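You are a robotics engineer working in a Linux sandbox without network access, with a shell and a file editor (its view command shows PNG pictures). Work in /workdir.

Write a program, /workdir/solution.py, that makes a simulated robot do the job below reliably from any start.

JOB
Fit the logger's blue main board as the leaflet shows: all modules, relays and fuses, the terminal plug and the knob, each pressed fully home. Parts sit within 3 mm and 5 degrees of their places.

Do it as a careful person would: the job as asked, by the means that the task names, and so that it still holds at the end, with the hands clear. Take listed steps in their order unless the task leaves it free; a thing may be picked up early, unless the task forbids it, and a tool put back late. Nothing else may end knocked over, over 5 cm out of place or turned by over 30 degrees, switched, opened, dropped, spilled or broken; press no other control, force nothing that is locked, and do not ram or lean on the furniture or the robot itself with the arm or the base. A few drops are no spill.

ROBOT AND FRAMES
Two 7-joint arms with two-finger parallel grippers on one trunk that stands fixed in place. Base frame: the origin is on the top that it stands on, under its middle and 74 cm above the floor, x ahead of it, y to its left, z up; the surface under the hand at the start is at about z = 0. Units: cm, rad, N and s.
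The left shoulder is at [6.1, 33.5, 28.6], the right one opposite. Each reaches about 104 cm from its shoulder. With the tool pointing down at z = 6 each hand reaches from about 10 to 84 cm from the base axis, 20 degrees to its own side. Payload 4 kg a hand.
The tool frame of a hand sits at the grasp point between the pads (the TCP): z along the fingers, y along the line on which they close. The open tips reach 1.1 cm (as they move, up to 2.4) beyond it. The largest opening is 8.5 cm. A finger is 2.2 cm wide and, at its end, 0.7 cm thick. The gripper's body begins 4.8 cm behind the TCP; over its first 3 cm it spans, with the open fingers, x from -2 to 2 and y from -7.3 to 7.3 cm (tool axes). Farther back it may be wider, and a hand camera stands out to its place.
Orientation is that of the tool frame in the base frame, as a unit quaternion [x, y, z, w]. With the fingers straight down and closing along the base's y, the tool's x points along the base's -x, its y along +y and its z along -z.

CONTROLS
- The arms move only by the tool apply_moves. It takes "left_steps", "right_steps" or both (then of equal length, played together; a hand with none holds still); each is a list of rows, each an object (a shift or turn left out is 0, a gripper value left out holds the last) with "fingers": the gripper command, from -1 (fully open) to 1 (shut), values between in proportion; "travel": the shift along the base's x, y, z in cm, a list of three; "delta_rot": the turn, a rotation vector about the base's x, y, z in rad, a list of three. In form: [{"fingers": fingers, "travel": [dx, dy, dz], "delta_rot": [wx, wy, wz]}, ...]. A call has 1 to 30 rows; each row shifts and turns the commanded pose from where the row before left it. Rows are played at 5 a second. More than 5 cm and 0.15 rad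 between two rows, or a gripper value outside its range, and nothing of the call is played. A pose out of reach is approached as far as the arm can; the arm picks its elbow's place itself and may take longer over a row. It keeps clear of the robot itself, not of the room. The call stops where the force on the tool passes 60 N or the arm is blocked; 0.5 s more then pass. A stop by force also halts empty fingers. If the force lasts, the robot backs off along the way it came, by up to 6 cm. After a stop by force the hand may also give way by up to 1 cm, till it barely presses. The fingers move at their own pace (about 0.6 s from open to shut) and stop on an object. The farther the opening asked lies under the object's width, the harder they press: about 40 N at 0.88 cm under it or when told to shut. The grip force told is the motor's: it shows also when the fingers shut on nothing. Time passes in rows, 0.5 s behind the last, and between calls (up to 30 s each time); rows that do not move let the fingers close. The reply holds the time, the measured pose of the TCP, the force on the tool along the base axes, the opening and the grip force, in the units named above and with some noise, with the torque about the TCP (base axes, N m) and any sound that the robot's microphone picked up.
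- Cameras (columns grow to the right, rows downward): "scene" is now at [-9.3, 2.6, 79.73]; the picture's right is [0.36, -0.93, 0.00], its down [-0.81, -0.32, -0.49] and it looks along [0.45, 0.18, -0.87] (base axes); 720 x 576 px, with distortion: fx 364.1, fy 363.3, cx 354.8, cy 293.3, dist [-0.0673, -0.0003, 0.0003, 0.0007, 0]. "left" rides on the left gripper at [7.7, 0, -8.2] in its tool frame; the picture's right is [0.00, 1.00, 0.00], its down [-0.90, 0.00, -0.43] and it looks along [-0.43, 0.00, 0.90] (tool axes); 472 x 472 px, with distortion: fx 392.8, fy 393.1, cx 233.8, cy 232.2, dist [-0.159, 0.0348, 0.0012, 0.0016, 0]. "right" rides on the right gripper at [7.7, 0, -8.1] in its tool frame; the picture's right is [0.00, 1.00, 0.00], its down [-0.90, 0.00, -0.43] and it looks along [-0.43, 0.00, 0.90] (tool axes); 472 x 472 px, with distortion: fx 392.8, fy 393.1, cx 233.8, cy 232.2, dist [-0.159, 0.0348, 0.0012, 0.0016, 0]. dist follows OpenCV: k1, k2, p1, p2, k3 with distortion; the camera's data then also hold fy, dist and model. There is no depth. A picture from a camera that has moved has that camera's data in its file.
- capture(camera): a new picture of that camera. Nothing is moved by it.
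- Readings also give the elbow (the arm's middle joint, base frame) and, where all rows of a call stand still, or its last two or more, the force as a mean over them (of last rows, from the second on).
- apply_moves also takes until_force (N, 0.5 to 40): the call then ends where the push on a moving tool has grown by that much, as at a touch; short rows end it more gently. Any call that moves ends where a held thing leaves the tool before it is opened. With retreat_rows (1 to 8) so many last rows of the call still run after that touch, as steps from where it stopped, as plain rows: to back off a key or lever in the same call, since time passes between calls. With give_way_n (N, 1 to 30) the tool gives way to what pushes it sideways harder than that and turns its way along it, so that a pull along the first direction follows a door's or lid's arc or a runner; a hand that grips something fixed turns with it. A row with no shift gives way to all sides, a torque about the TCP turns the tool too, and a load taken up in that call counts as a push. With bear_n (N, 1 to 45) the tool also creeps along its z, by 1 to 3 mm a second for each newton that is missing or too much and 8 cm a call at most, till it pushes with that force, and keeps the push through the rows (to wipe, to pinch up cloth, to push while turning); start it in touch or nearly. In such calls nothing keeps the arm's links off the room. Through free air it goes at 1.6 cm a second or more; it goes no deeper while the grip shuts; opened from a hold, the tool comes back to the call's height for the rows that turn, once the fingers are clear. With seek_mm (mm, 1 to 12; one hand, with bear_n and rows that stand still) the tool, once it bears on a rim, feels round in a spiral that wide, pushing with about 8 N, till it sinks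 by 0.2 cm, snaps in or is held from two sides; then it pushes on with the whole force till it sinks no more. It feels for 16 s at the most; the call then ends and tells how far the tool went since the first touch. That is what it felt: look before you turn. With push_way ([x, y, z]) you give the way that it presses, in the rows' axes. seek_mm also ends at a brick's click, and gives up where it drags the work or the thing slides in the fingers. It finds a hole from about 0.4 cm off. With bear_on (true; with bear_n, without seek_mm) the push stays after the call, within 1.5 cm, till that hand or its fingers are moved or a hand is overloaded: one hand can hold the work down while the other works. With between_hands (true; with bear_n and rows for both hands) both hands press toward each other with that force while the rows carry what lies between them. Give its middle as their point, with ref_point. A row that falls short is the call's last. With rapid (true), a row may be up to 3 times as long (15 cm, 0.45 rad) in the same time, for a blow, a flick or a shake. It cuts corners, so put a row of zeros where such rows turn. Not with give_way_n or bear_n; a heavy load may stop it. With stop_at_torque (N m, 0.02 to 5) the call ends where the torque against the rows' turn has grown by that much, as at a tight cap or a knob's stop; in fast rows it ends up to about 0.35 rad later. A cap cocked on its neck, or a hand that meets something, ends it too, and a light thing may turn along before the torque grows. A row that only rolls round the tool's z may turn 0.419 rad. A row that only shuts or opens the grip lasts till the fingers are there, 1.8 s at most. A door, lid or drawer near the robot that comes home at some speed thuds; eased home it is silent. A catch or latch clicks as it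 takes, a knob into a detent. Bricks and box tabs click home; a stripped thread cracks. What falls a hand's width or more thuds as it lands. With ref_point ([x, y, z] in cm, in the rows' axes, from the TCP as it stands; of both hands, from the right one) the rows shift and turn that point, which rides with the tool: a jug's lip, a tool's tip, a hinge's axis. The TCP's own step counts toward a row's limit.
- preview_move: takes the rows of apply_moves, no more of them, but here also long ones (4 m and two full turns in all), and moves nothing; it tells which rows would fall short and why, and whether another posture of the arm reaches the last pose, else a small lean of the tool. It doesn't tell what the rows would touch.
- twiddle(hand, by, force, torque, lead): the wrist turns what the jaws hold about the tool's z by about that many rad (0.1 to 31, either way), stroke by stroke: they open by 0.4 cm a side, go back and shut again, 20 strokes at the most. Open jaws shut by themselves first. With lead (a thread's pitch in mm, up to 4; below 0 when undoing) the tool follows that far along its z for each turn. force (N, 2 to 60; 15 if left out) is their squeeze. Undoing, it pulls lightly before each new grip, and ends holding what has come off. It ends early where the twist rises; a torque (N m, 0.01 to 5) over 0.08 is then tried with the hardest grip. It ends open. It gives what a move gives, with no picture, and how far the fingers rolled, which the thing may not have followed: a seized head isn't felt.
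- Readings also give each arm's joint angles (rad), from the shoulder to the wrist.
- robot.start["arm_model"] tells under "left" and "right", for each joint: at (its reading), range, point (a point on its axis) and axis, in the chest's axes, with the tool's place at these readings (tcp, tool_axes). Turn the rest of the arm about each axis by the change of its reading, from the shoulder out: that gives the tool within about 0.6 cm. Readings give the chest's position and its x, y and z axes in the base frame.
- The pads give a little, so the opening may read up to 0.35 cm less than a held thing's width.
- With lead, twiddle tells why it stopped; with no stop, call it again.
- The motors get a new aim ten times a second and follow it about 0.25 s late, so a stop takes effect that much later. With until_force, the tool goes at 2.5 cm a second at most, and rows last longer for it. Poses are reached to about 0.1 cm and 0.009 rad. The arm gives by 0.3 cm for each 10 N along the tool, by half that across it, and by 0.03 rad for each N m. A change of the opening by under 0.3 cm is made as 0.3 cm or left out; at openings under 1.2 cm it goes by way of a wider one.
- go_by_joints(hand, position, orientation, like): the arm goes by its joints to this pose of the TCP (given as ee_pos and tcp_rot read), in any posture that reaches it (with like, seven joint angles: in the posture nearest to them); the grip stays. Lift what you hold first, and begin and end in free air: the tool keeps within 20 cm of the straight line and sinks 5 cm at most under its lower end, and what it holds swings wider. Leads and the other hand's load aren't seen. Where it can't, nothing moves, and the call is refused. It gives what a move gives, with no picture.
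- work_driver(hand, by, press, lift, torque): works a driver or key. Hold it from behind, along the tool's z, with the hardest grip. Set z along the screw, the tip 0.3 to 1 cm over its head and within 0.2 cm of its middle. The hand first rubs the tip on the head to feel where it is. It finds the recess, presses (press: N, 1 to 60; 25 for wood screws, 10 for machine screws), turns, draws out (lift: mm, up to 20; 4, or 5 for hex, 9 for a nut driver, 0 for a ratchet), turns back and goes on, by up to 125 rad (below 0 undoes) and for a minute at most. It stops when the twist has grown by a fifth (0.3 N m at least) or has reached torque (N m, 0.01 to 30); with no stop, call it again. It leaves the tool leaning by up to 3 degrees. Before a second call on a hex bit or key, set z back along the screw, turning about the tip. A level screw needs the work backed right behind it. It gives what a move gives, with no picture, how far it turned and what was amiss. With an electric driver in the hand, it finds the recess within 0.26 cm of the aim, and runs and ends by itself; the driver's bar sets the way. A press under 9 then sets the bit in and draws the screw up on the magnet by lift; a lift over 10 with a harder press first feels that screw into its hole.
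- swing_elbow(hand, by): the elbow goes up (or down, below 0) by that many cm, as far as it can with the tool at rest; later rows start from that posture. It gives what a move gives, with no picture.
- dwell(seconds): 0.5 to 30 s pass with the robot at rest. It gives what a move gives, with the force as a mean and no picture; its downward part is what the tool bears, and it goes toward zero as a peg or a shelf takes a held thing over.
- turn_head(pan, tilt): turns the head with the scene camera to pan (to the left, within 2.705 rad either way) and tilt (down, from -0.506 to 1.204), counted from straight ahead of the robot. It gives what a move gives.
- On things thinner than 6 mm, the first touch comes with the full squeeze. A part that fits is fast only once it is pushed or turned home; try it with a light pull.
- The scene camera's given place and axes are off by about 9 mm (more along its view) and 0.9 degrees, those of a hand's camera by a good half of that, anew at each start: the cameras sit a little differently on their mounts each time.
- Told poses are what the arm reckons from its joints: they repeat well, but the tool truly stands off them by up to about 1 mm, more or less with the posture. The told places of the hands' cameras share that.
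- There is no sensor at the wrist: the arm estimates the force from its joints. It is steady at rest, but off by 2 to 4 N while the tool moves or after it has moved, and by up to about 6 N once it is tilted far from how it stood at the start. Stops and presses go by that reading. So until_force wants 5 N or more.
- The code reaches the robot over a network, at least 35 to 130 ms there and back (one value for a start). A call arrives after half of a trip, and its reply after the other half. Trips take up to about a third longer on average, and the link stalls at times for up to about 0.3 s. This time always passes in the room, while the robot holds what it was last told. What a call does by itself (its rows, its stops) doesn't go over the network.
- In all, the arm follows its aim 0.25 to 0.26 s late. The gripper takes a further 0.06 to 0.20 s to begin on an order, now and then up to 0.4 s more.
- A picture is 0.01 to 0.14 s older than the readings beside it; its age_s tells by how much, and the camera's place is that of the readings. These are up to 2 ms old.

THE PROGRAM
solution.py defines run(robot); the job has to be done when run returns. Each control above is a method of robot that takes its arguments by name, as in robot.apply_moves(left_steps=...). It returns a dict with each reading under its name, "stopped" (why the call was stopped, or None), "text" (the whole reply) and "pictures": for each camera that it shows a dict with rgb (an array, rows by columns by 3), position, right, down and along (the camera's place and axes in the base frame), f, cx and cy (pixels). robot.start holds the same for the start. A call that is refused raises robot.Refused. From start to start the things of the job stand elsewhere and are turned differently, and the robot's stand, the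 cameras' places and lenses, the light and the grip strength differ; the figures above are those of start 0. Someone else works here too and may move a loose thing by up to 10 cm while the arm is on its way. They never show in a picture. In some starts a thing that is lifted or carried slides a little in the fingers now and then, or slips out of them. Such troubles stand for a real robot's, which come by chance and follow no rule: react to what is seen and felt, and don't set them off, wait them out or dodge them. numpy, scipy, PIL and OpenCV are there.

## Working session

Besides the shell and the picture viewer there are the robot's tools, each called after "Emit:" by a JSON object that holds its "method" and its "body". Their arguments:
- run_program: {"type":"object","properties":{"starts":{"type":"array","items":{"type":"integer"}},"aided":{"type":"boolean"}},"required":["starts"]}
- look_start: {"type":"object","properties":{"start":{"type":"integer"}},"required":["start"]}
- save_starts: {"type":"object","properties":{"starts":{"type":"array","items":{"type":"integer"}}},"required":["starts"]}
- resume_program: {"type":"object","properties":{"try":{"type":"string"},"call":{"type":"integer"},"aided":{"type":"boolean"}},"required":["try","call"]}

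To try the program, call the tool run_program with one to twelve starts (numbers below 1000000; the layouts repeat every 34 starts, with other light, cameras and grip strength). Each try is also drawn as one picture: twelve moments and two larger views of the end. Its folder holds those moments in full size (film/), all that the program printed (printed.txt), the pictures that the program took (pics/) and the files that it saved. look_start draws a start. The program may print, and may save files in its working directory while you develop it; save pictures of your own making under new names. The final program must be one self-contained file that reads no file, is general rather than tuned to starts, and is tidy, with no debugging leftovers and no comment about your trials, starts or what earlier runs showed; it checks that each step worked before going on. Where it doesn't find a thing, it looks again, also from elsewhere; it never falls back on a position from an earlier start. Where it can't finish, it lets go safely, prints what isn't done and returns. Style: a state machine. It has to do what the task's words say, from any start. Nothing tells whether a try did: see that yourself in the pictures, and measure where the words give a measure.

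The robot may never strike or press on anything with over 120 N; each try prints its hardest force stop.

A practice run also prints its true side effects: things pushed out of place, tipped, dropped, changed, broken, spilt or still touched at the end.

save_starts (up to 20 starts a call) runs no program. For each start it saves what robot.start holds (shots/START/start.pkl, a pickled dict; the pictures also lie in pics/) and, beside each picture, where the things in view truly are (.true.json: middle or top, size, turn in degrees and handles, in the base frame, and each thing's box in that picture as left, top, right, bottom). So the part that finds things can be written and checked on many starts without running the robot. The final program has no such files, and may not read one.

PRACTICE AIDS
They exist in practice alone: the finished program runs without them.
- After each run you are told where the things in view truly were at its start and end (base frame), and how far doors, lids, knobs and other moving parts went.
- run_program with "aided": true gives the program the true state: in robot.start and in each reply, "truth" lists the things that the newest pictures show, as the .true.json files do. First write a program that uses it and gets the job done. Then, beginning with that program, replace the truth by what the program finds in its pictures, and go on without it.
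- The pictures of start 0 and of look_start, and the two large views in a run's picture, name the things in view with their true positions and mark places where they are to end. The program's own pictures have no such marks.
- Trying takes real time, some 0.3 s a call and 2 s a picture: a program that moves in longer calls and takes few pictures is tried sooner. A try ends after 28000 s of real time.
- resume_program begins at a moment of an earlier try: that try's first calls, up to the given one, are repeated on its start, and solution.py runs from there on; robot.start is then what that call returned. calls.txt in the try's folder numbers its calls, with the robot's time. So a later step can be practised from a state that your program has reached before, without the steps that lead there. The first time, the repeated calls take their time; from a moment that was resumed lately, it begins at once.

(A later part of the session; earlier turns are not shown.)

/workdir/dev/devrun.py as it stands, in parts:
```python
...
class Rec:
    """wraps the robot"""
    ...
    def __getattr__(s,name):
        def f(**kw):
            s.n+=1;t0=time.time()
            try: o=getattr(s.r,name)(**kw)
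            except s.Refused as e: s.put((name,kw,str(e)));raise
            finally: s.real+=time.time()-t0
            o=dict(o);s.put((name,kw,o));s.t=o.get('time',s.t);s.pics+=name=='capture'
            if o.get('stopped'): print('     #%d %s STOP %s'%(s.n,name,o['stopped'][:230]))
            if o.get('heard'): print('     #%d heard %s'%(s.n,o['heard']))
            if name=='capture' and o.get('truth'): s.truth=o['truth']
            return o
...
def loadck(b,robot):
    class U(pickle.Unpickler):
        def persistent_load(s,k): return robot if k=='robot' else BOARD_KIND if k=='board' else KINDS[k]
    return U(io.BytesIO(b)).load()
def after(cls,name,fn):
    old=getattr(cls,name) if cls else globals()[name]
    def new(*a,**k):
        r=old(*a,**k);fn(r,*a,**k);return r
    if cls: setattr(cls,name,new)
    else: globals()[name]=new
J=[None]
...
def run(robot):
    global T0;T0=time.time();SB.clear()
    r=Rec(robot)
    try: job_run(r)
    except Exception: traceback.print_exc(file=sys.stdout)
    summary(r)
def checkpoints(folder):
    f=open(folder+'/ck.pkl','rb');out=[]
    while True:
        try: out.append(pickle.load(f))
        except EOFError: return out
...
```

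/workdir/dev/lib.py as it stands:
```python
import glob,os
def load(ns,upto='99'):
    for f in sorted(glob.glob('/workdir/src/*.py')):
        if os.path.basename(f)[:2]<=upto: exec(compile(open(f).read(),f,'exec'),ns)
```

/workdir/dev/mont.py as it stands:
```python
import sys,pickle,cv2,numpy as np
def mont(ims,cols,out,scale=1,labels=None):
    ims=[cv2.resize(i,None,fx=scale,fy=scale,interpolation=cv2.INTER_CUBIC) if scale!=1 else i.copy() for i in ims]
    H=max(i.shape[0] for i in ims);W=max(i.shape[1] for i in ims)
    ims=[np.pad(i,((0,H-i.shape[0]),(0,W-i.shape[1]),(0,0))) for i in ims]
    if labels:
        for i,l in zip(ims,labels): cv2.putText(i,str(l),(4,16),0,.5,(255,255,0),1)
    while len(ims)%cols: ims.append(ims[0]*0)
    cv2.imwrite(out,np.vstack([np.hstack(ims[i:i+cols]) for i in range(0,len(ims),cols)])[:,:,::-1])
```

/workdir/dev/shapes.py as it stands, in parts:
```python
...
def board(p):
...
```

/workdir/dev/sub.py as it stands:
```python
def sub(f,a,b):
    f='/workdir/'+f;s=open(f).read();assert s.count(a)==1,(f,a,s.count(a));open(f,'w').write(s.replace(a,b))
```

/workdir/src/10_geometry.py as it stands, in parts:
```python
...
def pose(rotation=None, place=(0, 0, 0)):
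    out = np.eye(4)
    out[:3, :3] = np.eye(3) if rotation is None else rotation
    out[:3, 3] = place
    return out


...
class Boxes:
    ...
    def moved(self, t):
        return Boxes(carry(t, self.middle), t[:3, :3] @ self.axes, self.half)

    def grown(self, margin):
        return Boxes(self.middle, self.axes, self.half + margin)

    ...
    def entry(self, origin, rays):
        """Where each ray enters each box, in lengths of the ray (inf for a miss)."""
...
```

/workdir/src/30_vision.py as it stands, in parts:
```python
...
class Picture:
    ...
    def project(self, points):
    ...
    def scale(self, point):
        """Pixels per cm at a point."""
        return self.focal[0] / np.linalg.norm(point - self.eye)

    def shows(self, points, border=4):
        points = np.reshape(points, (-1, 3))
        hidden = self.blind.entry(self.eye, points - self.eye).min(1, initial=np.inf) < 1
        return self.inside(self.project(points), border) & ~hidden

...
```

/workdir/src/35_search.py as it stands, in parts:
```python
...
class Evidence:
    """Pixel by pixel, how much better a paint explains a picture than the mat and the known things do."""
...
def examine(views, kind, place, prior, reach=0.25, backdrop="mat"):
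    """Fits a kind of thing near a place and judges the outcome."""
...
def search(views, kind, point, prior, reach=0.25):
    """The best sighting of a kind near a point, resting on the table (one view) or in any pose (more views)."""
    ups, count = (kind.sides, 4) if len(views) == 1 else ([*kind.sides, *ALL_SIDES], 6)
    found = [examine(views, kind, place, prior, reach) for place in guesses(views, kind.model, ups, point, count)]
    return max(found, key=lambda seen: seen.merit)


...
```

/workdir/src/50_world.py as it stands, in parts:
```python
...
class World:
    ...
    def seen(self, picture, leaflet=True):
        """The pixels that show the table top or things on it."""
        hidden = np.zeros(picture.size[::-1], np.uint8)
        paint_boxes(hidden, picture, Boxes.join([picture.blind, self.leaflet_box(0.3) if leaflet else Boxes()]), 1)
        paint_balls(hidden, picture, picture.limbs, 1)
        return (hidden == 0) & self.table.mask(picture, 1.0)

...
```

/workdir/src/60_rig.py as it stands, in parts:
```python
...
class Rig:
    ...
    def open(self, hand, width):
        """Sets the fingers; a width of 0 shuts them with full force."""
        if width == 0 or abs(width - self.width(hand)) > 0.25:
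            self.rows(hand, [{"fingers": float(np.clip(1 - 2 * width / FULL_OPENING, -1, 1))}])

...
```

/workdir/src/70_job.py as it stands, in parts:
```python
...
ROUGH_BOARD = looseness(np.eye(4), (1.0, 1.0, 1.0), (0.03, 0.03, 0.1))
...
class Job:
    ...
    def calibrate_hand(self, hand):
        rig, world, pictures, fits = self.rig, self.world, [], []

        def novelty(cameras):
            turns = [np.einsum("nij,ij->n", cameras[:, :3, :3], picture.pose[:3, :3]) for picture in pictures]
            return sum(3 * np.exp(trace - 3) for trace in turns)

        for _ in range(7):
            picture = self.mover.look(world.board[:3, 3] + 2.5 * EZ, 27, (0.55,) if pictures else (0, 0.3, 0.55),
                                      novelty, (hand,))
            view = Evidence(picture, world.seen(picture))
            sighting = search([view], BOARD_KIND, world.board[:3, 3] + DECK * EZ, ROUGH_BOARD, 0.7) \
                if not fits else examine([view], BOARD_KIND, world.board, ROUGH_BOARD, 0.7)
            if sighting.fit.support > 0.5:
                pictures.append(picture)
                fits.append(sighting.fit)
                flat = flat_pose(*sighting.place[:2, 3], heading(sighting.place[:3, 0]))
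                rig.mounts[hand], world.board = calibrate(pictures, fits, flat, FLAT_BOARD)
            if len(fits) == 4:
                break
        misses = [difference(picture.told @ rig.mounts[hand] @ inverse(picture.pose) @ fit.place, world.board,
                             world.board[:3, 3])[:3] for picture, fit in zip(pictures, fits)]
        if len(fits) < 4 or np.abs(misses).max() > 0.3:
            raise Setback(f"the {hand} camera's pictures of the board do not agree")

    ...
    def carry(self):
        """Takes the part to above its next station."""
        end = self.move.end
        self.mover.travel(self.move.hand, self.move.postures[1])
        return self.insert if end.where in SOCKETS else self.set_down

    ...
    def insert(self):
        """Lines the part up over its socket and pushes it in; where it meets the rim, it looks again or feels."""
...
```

```bash
cd /workdir && export OMP_NUM_THREADS=1 OPENBLAS_NUM_THREADS=1 && head -20 runs/012_start4/printed.txt; ls runs/012_start4 runs/012_start4/pics | head -30
cat > dev/replay.py <<'EOF'
"""replay.py RUN CALL [STATE]: runs the Job from a checkpoint on the recorded replies"""
import sys,glob;sys.path.insert(0,'/workdir/dev')
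from devrun import *
import devrun
from mont import mont
def folder(n): return glob.glob('/workdir/runs/%03d_*'%int(n))[0]
def readlog(n):
    f=open(folder(n)+'/log.pkl','rb');out=[]
    while True:
        try: out.append(pickle.load(f))
        except EOFError: return out
class Diverged(BaseException): pass
class Fake:
    class Refused(Exception): pass
    def __init__(s,log,n,stop=1e9): s.log=log;s.n=n;s.start=log[0][2];s.stop=stop
    def __getattr__(s,name):
        def f(**kw):
            s.n+=1
            if s.n>=len(s.log) or s.n>s.stop or s.log[s.n][0]!=name: raise Diverged(s.n,name)
            if isinstance(s.log[s.n][2],str): raise s.Refused(s.log[s.n][2])
            return s.log[s.n][2]
        return f
def job_at(run,call,state=None,stop=1e9,log=None):
    cks=checkpoints(folder(run));n,name,pics,b=[c for c in cks if c[0]<=call and state in(None,c[1])][-1]
    r=Rec(Fake(log or readlog(run),n-cks[0][0],stop-cks[0][0]),False);r.n=n;r.pics=pics;job=loadck(b,r);J[0]=job
    return job,name
PICS=[]
after(Rig,'picture',lambda r,*a:PICS.append(r))
def play(run,call,stop=1e9,state=None,log=None):
    job,name=job_at(run,call,state,stop,log)
    if name!='survey': job.survey=getattr(job,name)
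    try: job.run()
    except Diverged as e: print('diverged',e)
    return job
def draw(pic,items=(),S=1,crop=None):
    im=cv2.resize(np.clip(pic.rgb,0,255).astype(np.uint8),None,fx=S,fy=S,interpolation=cv2.INTER_CUBIC)
    for m,P,col in items:
        pts=carry(P,m.points);v=(m.boxes.moved(P).grown(-.003).entry(pic.eye,pts-pic.eye).min(1)>1)&pic.shows(pts)
        for p in pic.project(pts[v]): cv2.circle(im,tuple(np.round(((p+.5)*S-.5)*8).astype(int)),4,col,-1,8,3)
    if crop is not None:
        c=(pic.project(np.asarray(crop[0],float))*S).astype(int);h=int(crop[1]*pic.scale(crop[0])*S);im=np.pad(im,((h,h),(h,h),(0,0)));c=np.clip(c,0,pic.size*S);im=im[c[1]:c[1]+2*h,c[0]:c[0]+2*h]
    return im
if __name__=='__main__': play(sys.argv[1],int(sys.argv[2]),int(sys.argv[3]) if len(sys.argv)>3 else 1e9)
EOF
cat > dev/pics.py <<'EOF'
"""pics.py RUN a b [scale cols]: montage of the program's pictures number a..b"""
import sys,glob,cv2;sys.path.insert(0,'/workdir/dev')
from mont import mont
fs=sorted(glob.glob('/workdir/runs/%03d_*/pics/*.png'%int(sys.argv[1])));sel=eval(sys.argv[2])
fs=[f for f in fs if int(f.split('/')[-1][:3]) in sel]
mont([cv2.imread(f)[:,:,::-1] for f in fs],int(sys.argv[4]) if len(sys.argv)>4 else 4,'/workdir/viz/a.png',float(sys.argv[3]) if len(sys.argv)>3 else .7,[f.split('/')[-1][:-4] for f in fs])
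EOF
python3 dev/pics.py 12 "range(4,14)" .6 4
```

```text
[survey] step None #0 pic 0 t 0 real 0 (robot 0)
   board ('(28.94 1.74 -0.00 y-84.6 t0.0)', 'g803.3 q0.80 s0.61 n1051 sc0.70', ' TRUE d[-0.76 -0.06  0.05] y-85 t0')
   leaflet (52.50 2.00 0.00 y-83.4 t0.0)
   board ('(28.94 1.72 -0.00 y-84.7 t0.0)', 'g805.3 q0.81 s0.60 n1040 sc0.70', ' TRUE d[-0.76 -0.08  0.05] y-85 t0')
   leaflet (52.50 2.00 0.00 y-83.3 t0.0)
[calibrate] step None #18 pic 6 t 34 real 19 (robot 12)
   calib sup 0.85 [-0.    0.27 -1.39 -0.16  0.1   0.06] (29.52 2.59 -0.00 y-84.1 t0.0)
   calib sup 0.52 [ 0.11  0.24 -1.35 -0.18  0.29 -0.06] (29.31 2.59 -0.00 y-84.0 t0.0)
  !! SETBACK in calibrate step None #35: the left camera's pictures of the board do not agree
[calibrate] step None #35 pic 13 t 63 real 33 (robot 22)
   calib sup 0.82 [ 0.01  0.23 -1.36 -0.37  0.18  0.11] (29.78 1.18 -0.00 y-84.2 t0.0)
  !! SETBACK in calibrate step None #50: the left camera's pictures of the board do not agree
[calibrate] step None #50 pic 20 t 80 real 42 (robot 28)
   calib sup 0.82 [ 0.    0.25 -1.44 -0.17  0.09  0.05] (29.50 2.52 -0.00 y-84.2 t0.0)
   calib sup 0.53 [ 0.14  0.27 -1.35 -0.2   0.26 -0.05] (29.28 2.60 -0.00 y-84.0 t0.0)
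  !! SETBACK in calibrate step None #66: the left camera's pictures of the board do not agree
[calibrate] step None #66 pic 27 t 101 real 52 (robot 36)
   calib sup 0.83 [ 0.01  0.23 -1.37 -0.39  0.21  0.12] (29.78 1.23 -0.00 y-84.2 t0.0)
   calib sup 0.50 [ 0.05  0.29 -1.38 -0.36  0.04  0.08] (29.74 1.19 -0.00 y-84.2 t0.0)
  !! SETBACK in calibrate step None #81: the left camera's pictures of the board do not agree
runs/012_start4:
calls.txt
ck.pkl
film
film.png
log.pkl
pics
printed.txt
solution.py

runs/012_start4/pics:
000_left.json
000_left.png
000_right.json
000_right.png
000_scene.json
000_scene.png
002_scene.json
002_scene.png
004_scene.json
004_scene.png
006_scene.json
006_scene.png
017_scene.json
017_scene.png
019_scene.json
019_scene.png
021_scene.json
021_scene.png
025_left.json
```

View /workdir/viz/a.png

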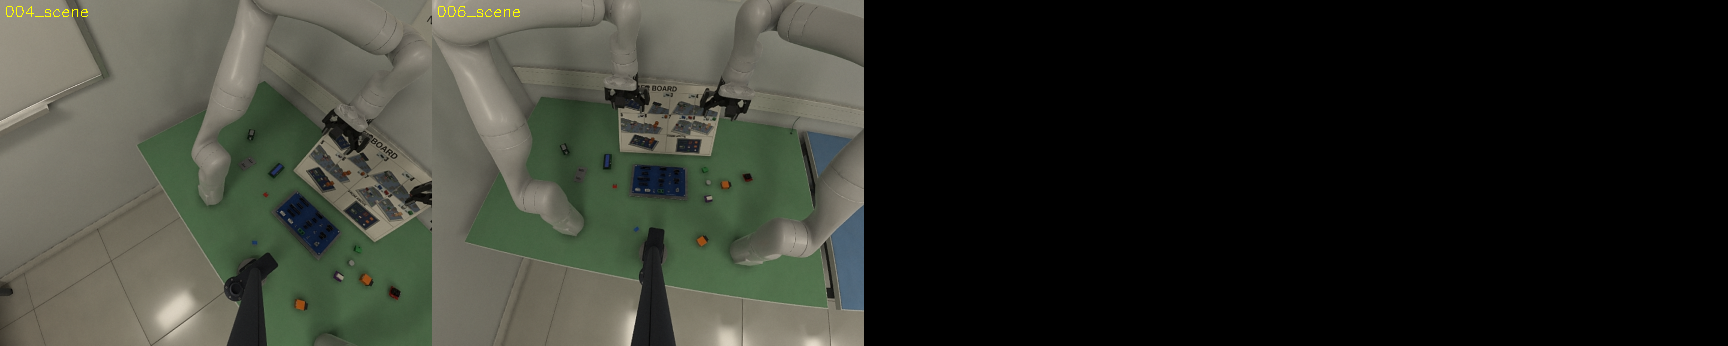

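```bash
cd /workdir && export OMP_NUM_THREADS=1 OPENBLAS_NUM_THREADS=1 && python3 - <<'EOF'
import sys; sys.path.insert(0,'/workdir/dev')
from sub import sub
sub('src/70_job.py','''            sighting = search([view], BOARD_KIND, world.board[:3, 3] + DECK * EZ, ROUGH_BOARD, 0.7) \\
                if not fits else examine([view], BOARD_KIND, world.board, ROUGH_BOARD, 0.7)
''','''            sighting = search([view], BOARD_KIND, world.board[:3, 3] + DECK * EZ, ROUGH_BOARD, 0.7)
''')
sub('dev/devrun.py',"s.pics+=name=='capture'","s.pics=s.n if name=='capture' else s.pics")
EOF
python3 dev/replay.py 12 18 40; python3 dev/pics.py 12 "range(22,45)" .6 4; sed -n 1,45p runs/012_start4/calls.txt
```

```text
[calibrate] step None #18 pic 6 t 0 real 0 (robot 0)
   calib sup 0.85 [-0.    0.27 -1.39 -0.16  0.1   0.06] (29.52 2.59 -0.00 y-84.1 t0.0)
   calib sup 0.87 [-0.19 -0.3  -1.73 -0.13  0.2   0.17] (29.65 1.90 -0.00 y-84.2 t0.0)
  !! SETBACK in calibrate step None #27: the arm took another posture than planned
[calibrate] step None #27 pic 26 t 55 real 4 (robot 0)
  !! SETBACK in calibrate step None #28: the arm took another posture than planned
[calibrate] step None #28 pic 26 t 58 real 4 (robot 0)
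diverged (29, 'go_by_joints')
1 1.7 s turn_head
2 1.8 s capture
3 4.0 s turn_head
4 4.1 s capture
5 5.7 s turn_head
6 5.8 s capture
7 12.7 s go_by_joints
8 15.9 s go_by_joints
9 19.0 s go_by_joints
10 22.2 s go_by_joints
11 25.4 s go_by_joints
12 28.5 s go_by_joints
13 30.2 s turn_head
14 30.3 s capture
15 32.5 s turn_head
16 32.6 s capture
17 34.3 s turn_head
18 34.4 s capture
19 40.4 s go_by_joints
20 42.5 s go_by_joints
21 42.6 s capture
22 45.4 s go_by_joints
23 45.5 s capture
24 49.4 s go_by_joints
25 52.1 s go_by_joints
26 52.2 s capture
27 55.2 s go_by_joints
28 57.8 s go_by_joints
29 57.9 s capture
30 61.1 s go_by_joints
31 61.2 s capture
32 62.1 s go_by_joints
33 62.2 s capture
34 63.2 s go_by_joints
35 63.3 s capture
36 66.2 s go_by_joints
37 66.3 s capture
38 69.7 s go_by_joints
39 72.3 s go_by_joints
40 72.4 s capture
41 75.0 s go_by_joints
42 75.1 s capture
43 76.2 s go_by_joints
44 76.3 s capture
45 77.3 s go_by_joints
```

View /workdir/viz/a.png

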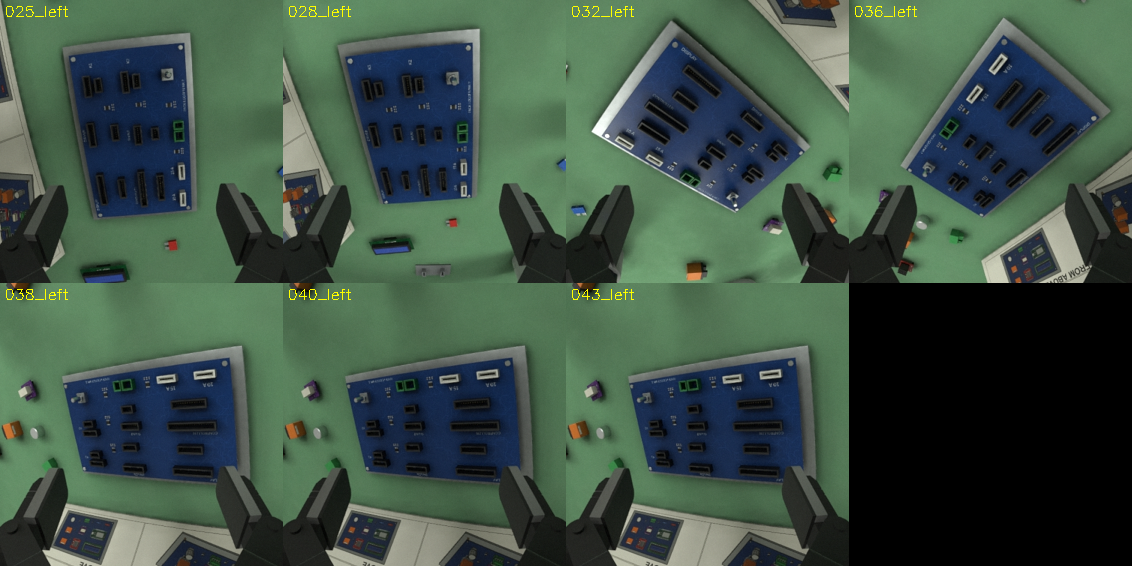

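```bash
cd /workdir && export OMP_NUM_THREADS=1 OPENBLAS_NUM_THREADS=1 && python3 - <<'EOF'
import sys; sys.path.insert(0,'/workdir/dev')
from sub import sub
sub('src/70_job.py','''        rig, world, pictures, fits = self.rig, self.world, [], []
''','''        rig, world, tried, pictures, fits = self.rig, self.world, [], [], []
''')
sub('src/70_job.py','''picture.pose[:3, :3]) for picture in pictures]
            return sum(3 * np.exp(trace - 3) for trace in turns)''','''picture.pose[:3, :3]) for picture in tried]
            return sum(4 * np.exp(trace - 3) for trace in turns)''')
sub('src/70_job.py','''            view = Evidence(picture, world.seen(picture))
''','''            tried.append(picture)
            view = Evidence(picture, world.seen(picture))
''')
EOF
cat > dev/pics.py <<'EOF'
"""pics.py RUN "range(a,b)" [scale cols]: montage of the pictures of these call numbers"""
import sys,glob,cv2,pickle,os;sys.path.insert(0,'/workdir/dev')
from mont import mont
import numpy as np
d=glob.glob('/workdir/runs/%03d_*'%int(sys.argv[1]))[0];sel=eval(sys.argv[2]);f=open(d+'/log.pkl','rb');n=pickle.load(open(d+'/ck.pkl','rb'))[0];ims=[];lab=[]
while n<=max(sel):
    try: name,kw,o=pickle.load(f)
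    except EOFError: break
    if name=='capture' and n in sel: ims.append(np.clip(o['pictures'][kw['camera']]['rgb']*1.15,0,255).astype(np.uint8));lab.append('%d %s'%(n,kw['camera']))
    n+=1
mont(ims,min(len(ims),int(sys.argv[4]) if len(sys.argv)>4 else 4),'/workdir/viz/a.png',float(sys.argv[3]) if len(sys.argv)>3 else .7,lab)
EOF
```

```text
(no output)
```

Emit:
{"method": "run_program", "body": {"starts": [4], "aided": true}}

```text
start 4: the program ran to its end; ended at 2103 s after 997 calls; force stops 0; side effects: none; picture: runs/013_start4/film.png
truly, at the start (base frame, cm): blue main board middle [29.7, 1.8, 2.1], turned -85.0 degrees; display module middle [35.5, 26.0, 0.9], turned 10.0 degrees; controller module middle [38.9, 47.8, 0.9], turned -141.0 degrees; red driver module middle [38.0, -36.2, 1.4], turned -69.0 degrees; purple shunt module middle [25.1, -19.3, 1.0], turned 109.0 degrees; orange relay middle [32.5, -26.6, 1.1], turned -168.0 degrees; orange relay middle [7.7, -17.7, 1.1], turned -140.0 degrees; red blade fuse middle [24.5, 20.1, 0.2], turned -80.0 degrees; blue blade fuse middle [7.8, 7.4, 0.2], turned 140.0 degrees; green terminal plug middle [38.7, -17.4, 0.8], turned -58.0 degrees; silver knob middle [32.4, -19.0, 0.9], turned -103.0 degrees; logger leaflet middle [53.8, 2.0, 13.3], turned -84.0 degrees; fuse stand middle [27.5, 36.5, 0.6], turned -90.0 degrees
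truly, at the end (base frame, cm): blue main board middle [29.7, 1.8, 2.1], turned -85.0 degrees; display module middle [33.0, 8.3, 3.0], turned -85.0 degrees; controller module middle [27.8, 8.2, 2.9], turned -85.0 degrees; red driver module middle [33.7, 0.8, 3.4], turned -85.0 degrees; purple shunt module middle [28.4, 0.9, 3.1], turned -85.0 degrees; orange relay middle [34.6, -5.0, 4.0], turned -85.0 degrees; orange relay middle [30.2, -5.4, 4.1], turned -85.0 degrees; red blade fuse middle [23.6, 9.9, 3.2], turned 95.0 degrees; blue blade fuse middle [24.0, 5.9, 3.2], turned -86.0 degrees; green terminal plug middle [25.8, 0.6, 3.1], turned -84.0 degrees; silver knob middle [26.0, -6.2, 3.9], turned 52.0 degrees
 real 1207 (robot 814)
[inspect] step 9 #970 pic 970 t 2022 real 1207 (robot 814)
  !! SETBACK in inspect step 9 #975: the arm took another posture than planned
[recover] step 9 #975 pic 973 t 2040 real 1216 (robot 821)
   board ('(29.71 1.83 -0.00 y-85.0 t0.0)', 'g642.8 q0.60 s0.53 n912 sc0.56', ' TRUE d[0.01 0.03 0.05] y-85 t0')
[find] step 9 #976 pic 976 t 2040 real 1219 (robot 822)
[inspect] step 9 #976 pic 976 t 2040 real 1219 (robot 822)
  !! SETBACK in inspect step 9 #981: the arm took another posture than planned
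[recover] step 9 #981 pic 979 t 2058 real 1227 (robot 829)
   board ('(29.71 1.83 -0.00 y-85.0 t0.0)', 'g642.9 q0.61 s0.53 n915 sc0.57', ' TRUE d[0.01 0.03 0.05] y-85 t0')
[find] step 9 #982 pic 982 t 2058 real 1230 (robot 829)
[inspect] step 9 #982 pic 982 t 2058 real 1230 (robot 829)
  !! SETBACK in inspect step 9 #987: the arm took another posture than planned
[recover] step 9 #987 pic 985 t 2075 real 1239 (robot 836)
   board ('(29.71 1.83 -0.00 y-85.0 t0.0)', 'g642.6 q0.60 s0.53 n919 sc0.57', ' TRUE d[0.01 0.03 0.05] y-85 t0')
[find] step 9 #988 pic 988 t 2075 real 1242 (robot 837)
[inspect] step 9 #988 pic 988 t 2075 real 1242 (robot 837)
  !! SETBACK in inspect step 9 #993: the arm took another posture than planned
[finish] step 9 #993 pic 991 t 2091 real 1250 (robot 844)
Not fitted: knob (the arm took another posture than planned).
SUMMARY calls 997 pics 991 t 2103 real 1255 (robot 849) fitted 9 setbacks [(0, 'verify', 'the part is not home'), (2, 'inspect', 'no route to park an arm'), (5, 'carry', 'stopped (left hand): the held thing left the tool;'), (9, 'verify', 'the part is not home'), (9, 'find', 'the arm took another posture than planned'), (9, 'find', 'go_by_joints was refused: it found no way there; n'), (9, 'inspect', 'the arm took another posture than planned'), (9, 'inspect', 'the arm took another posture than planned'), (9, 'inspect', 'the arm took another posture than planned'), (9, 'inspect', 'the arm took another posture than planned'), (9, 'inspect', 'the arm took another posture than planned'), (9, 'inspect', 'the arm took another posture than planned'), (9, 'inspect', 'the arm took another posture than planned'), (9, 'inspect', 'the arm took another posture than planned'), (9, 'inspect', 'the arm took another posture than planned'), (9, 'inspect',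 'the arm took another posture than planned'), (9, 'inspect', 'the arm took another posture than planned'), (9, 'inspect', 'the arm took another posture than planned')]
```

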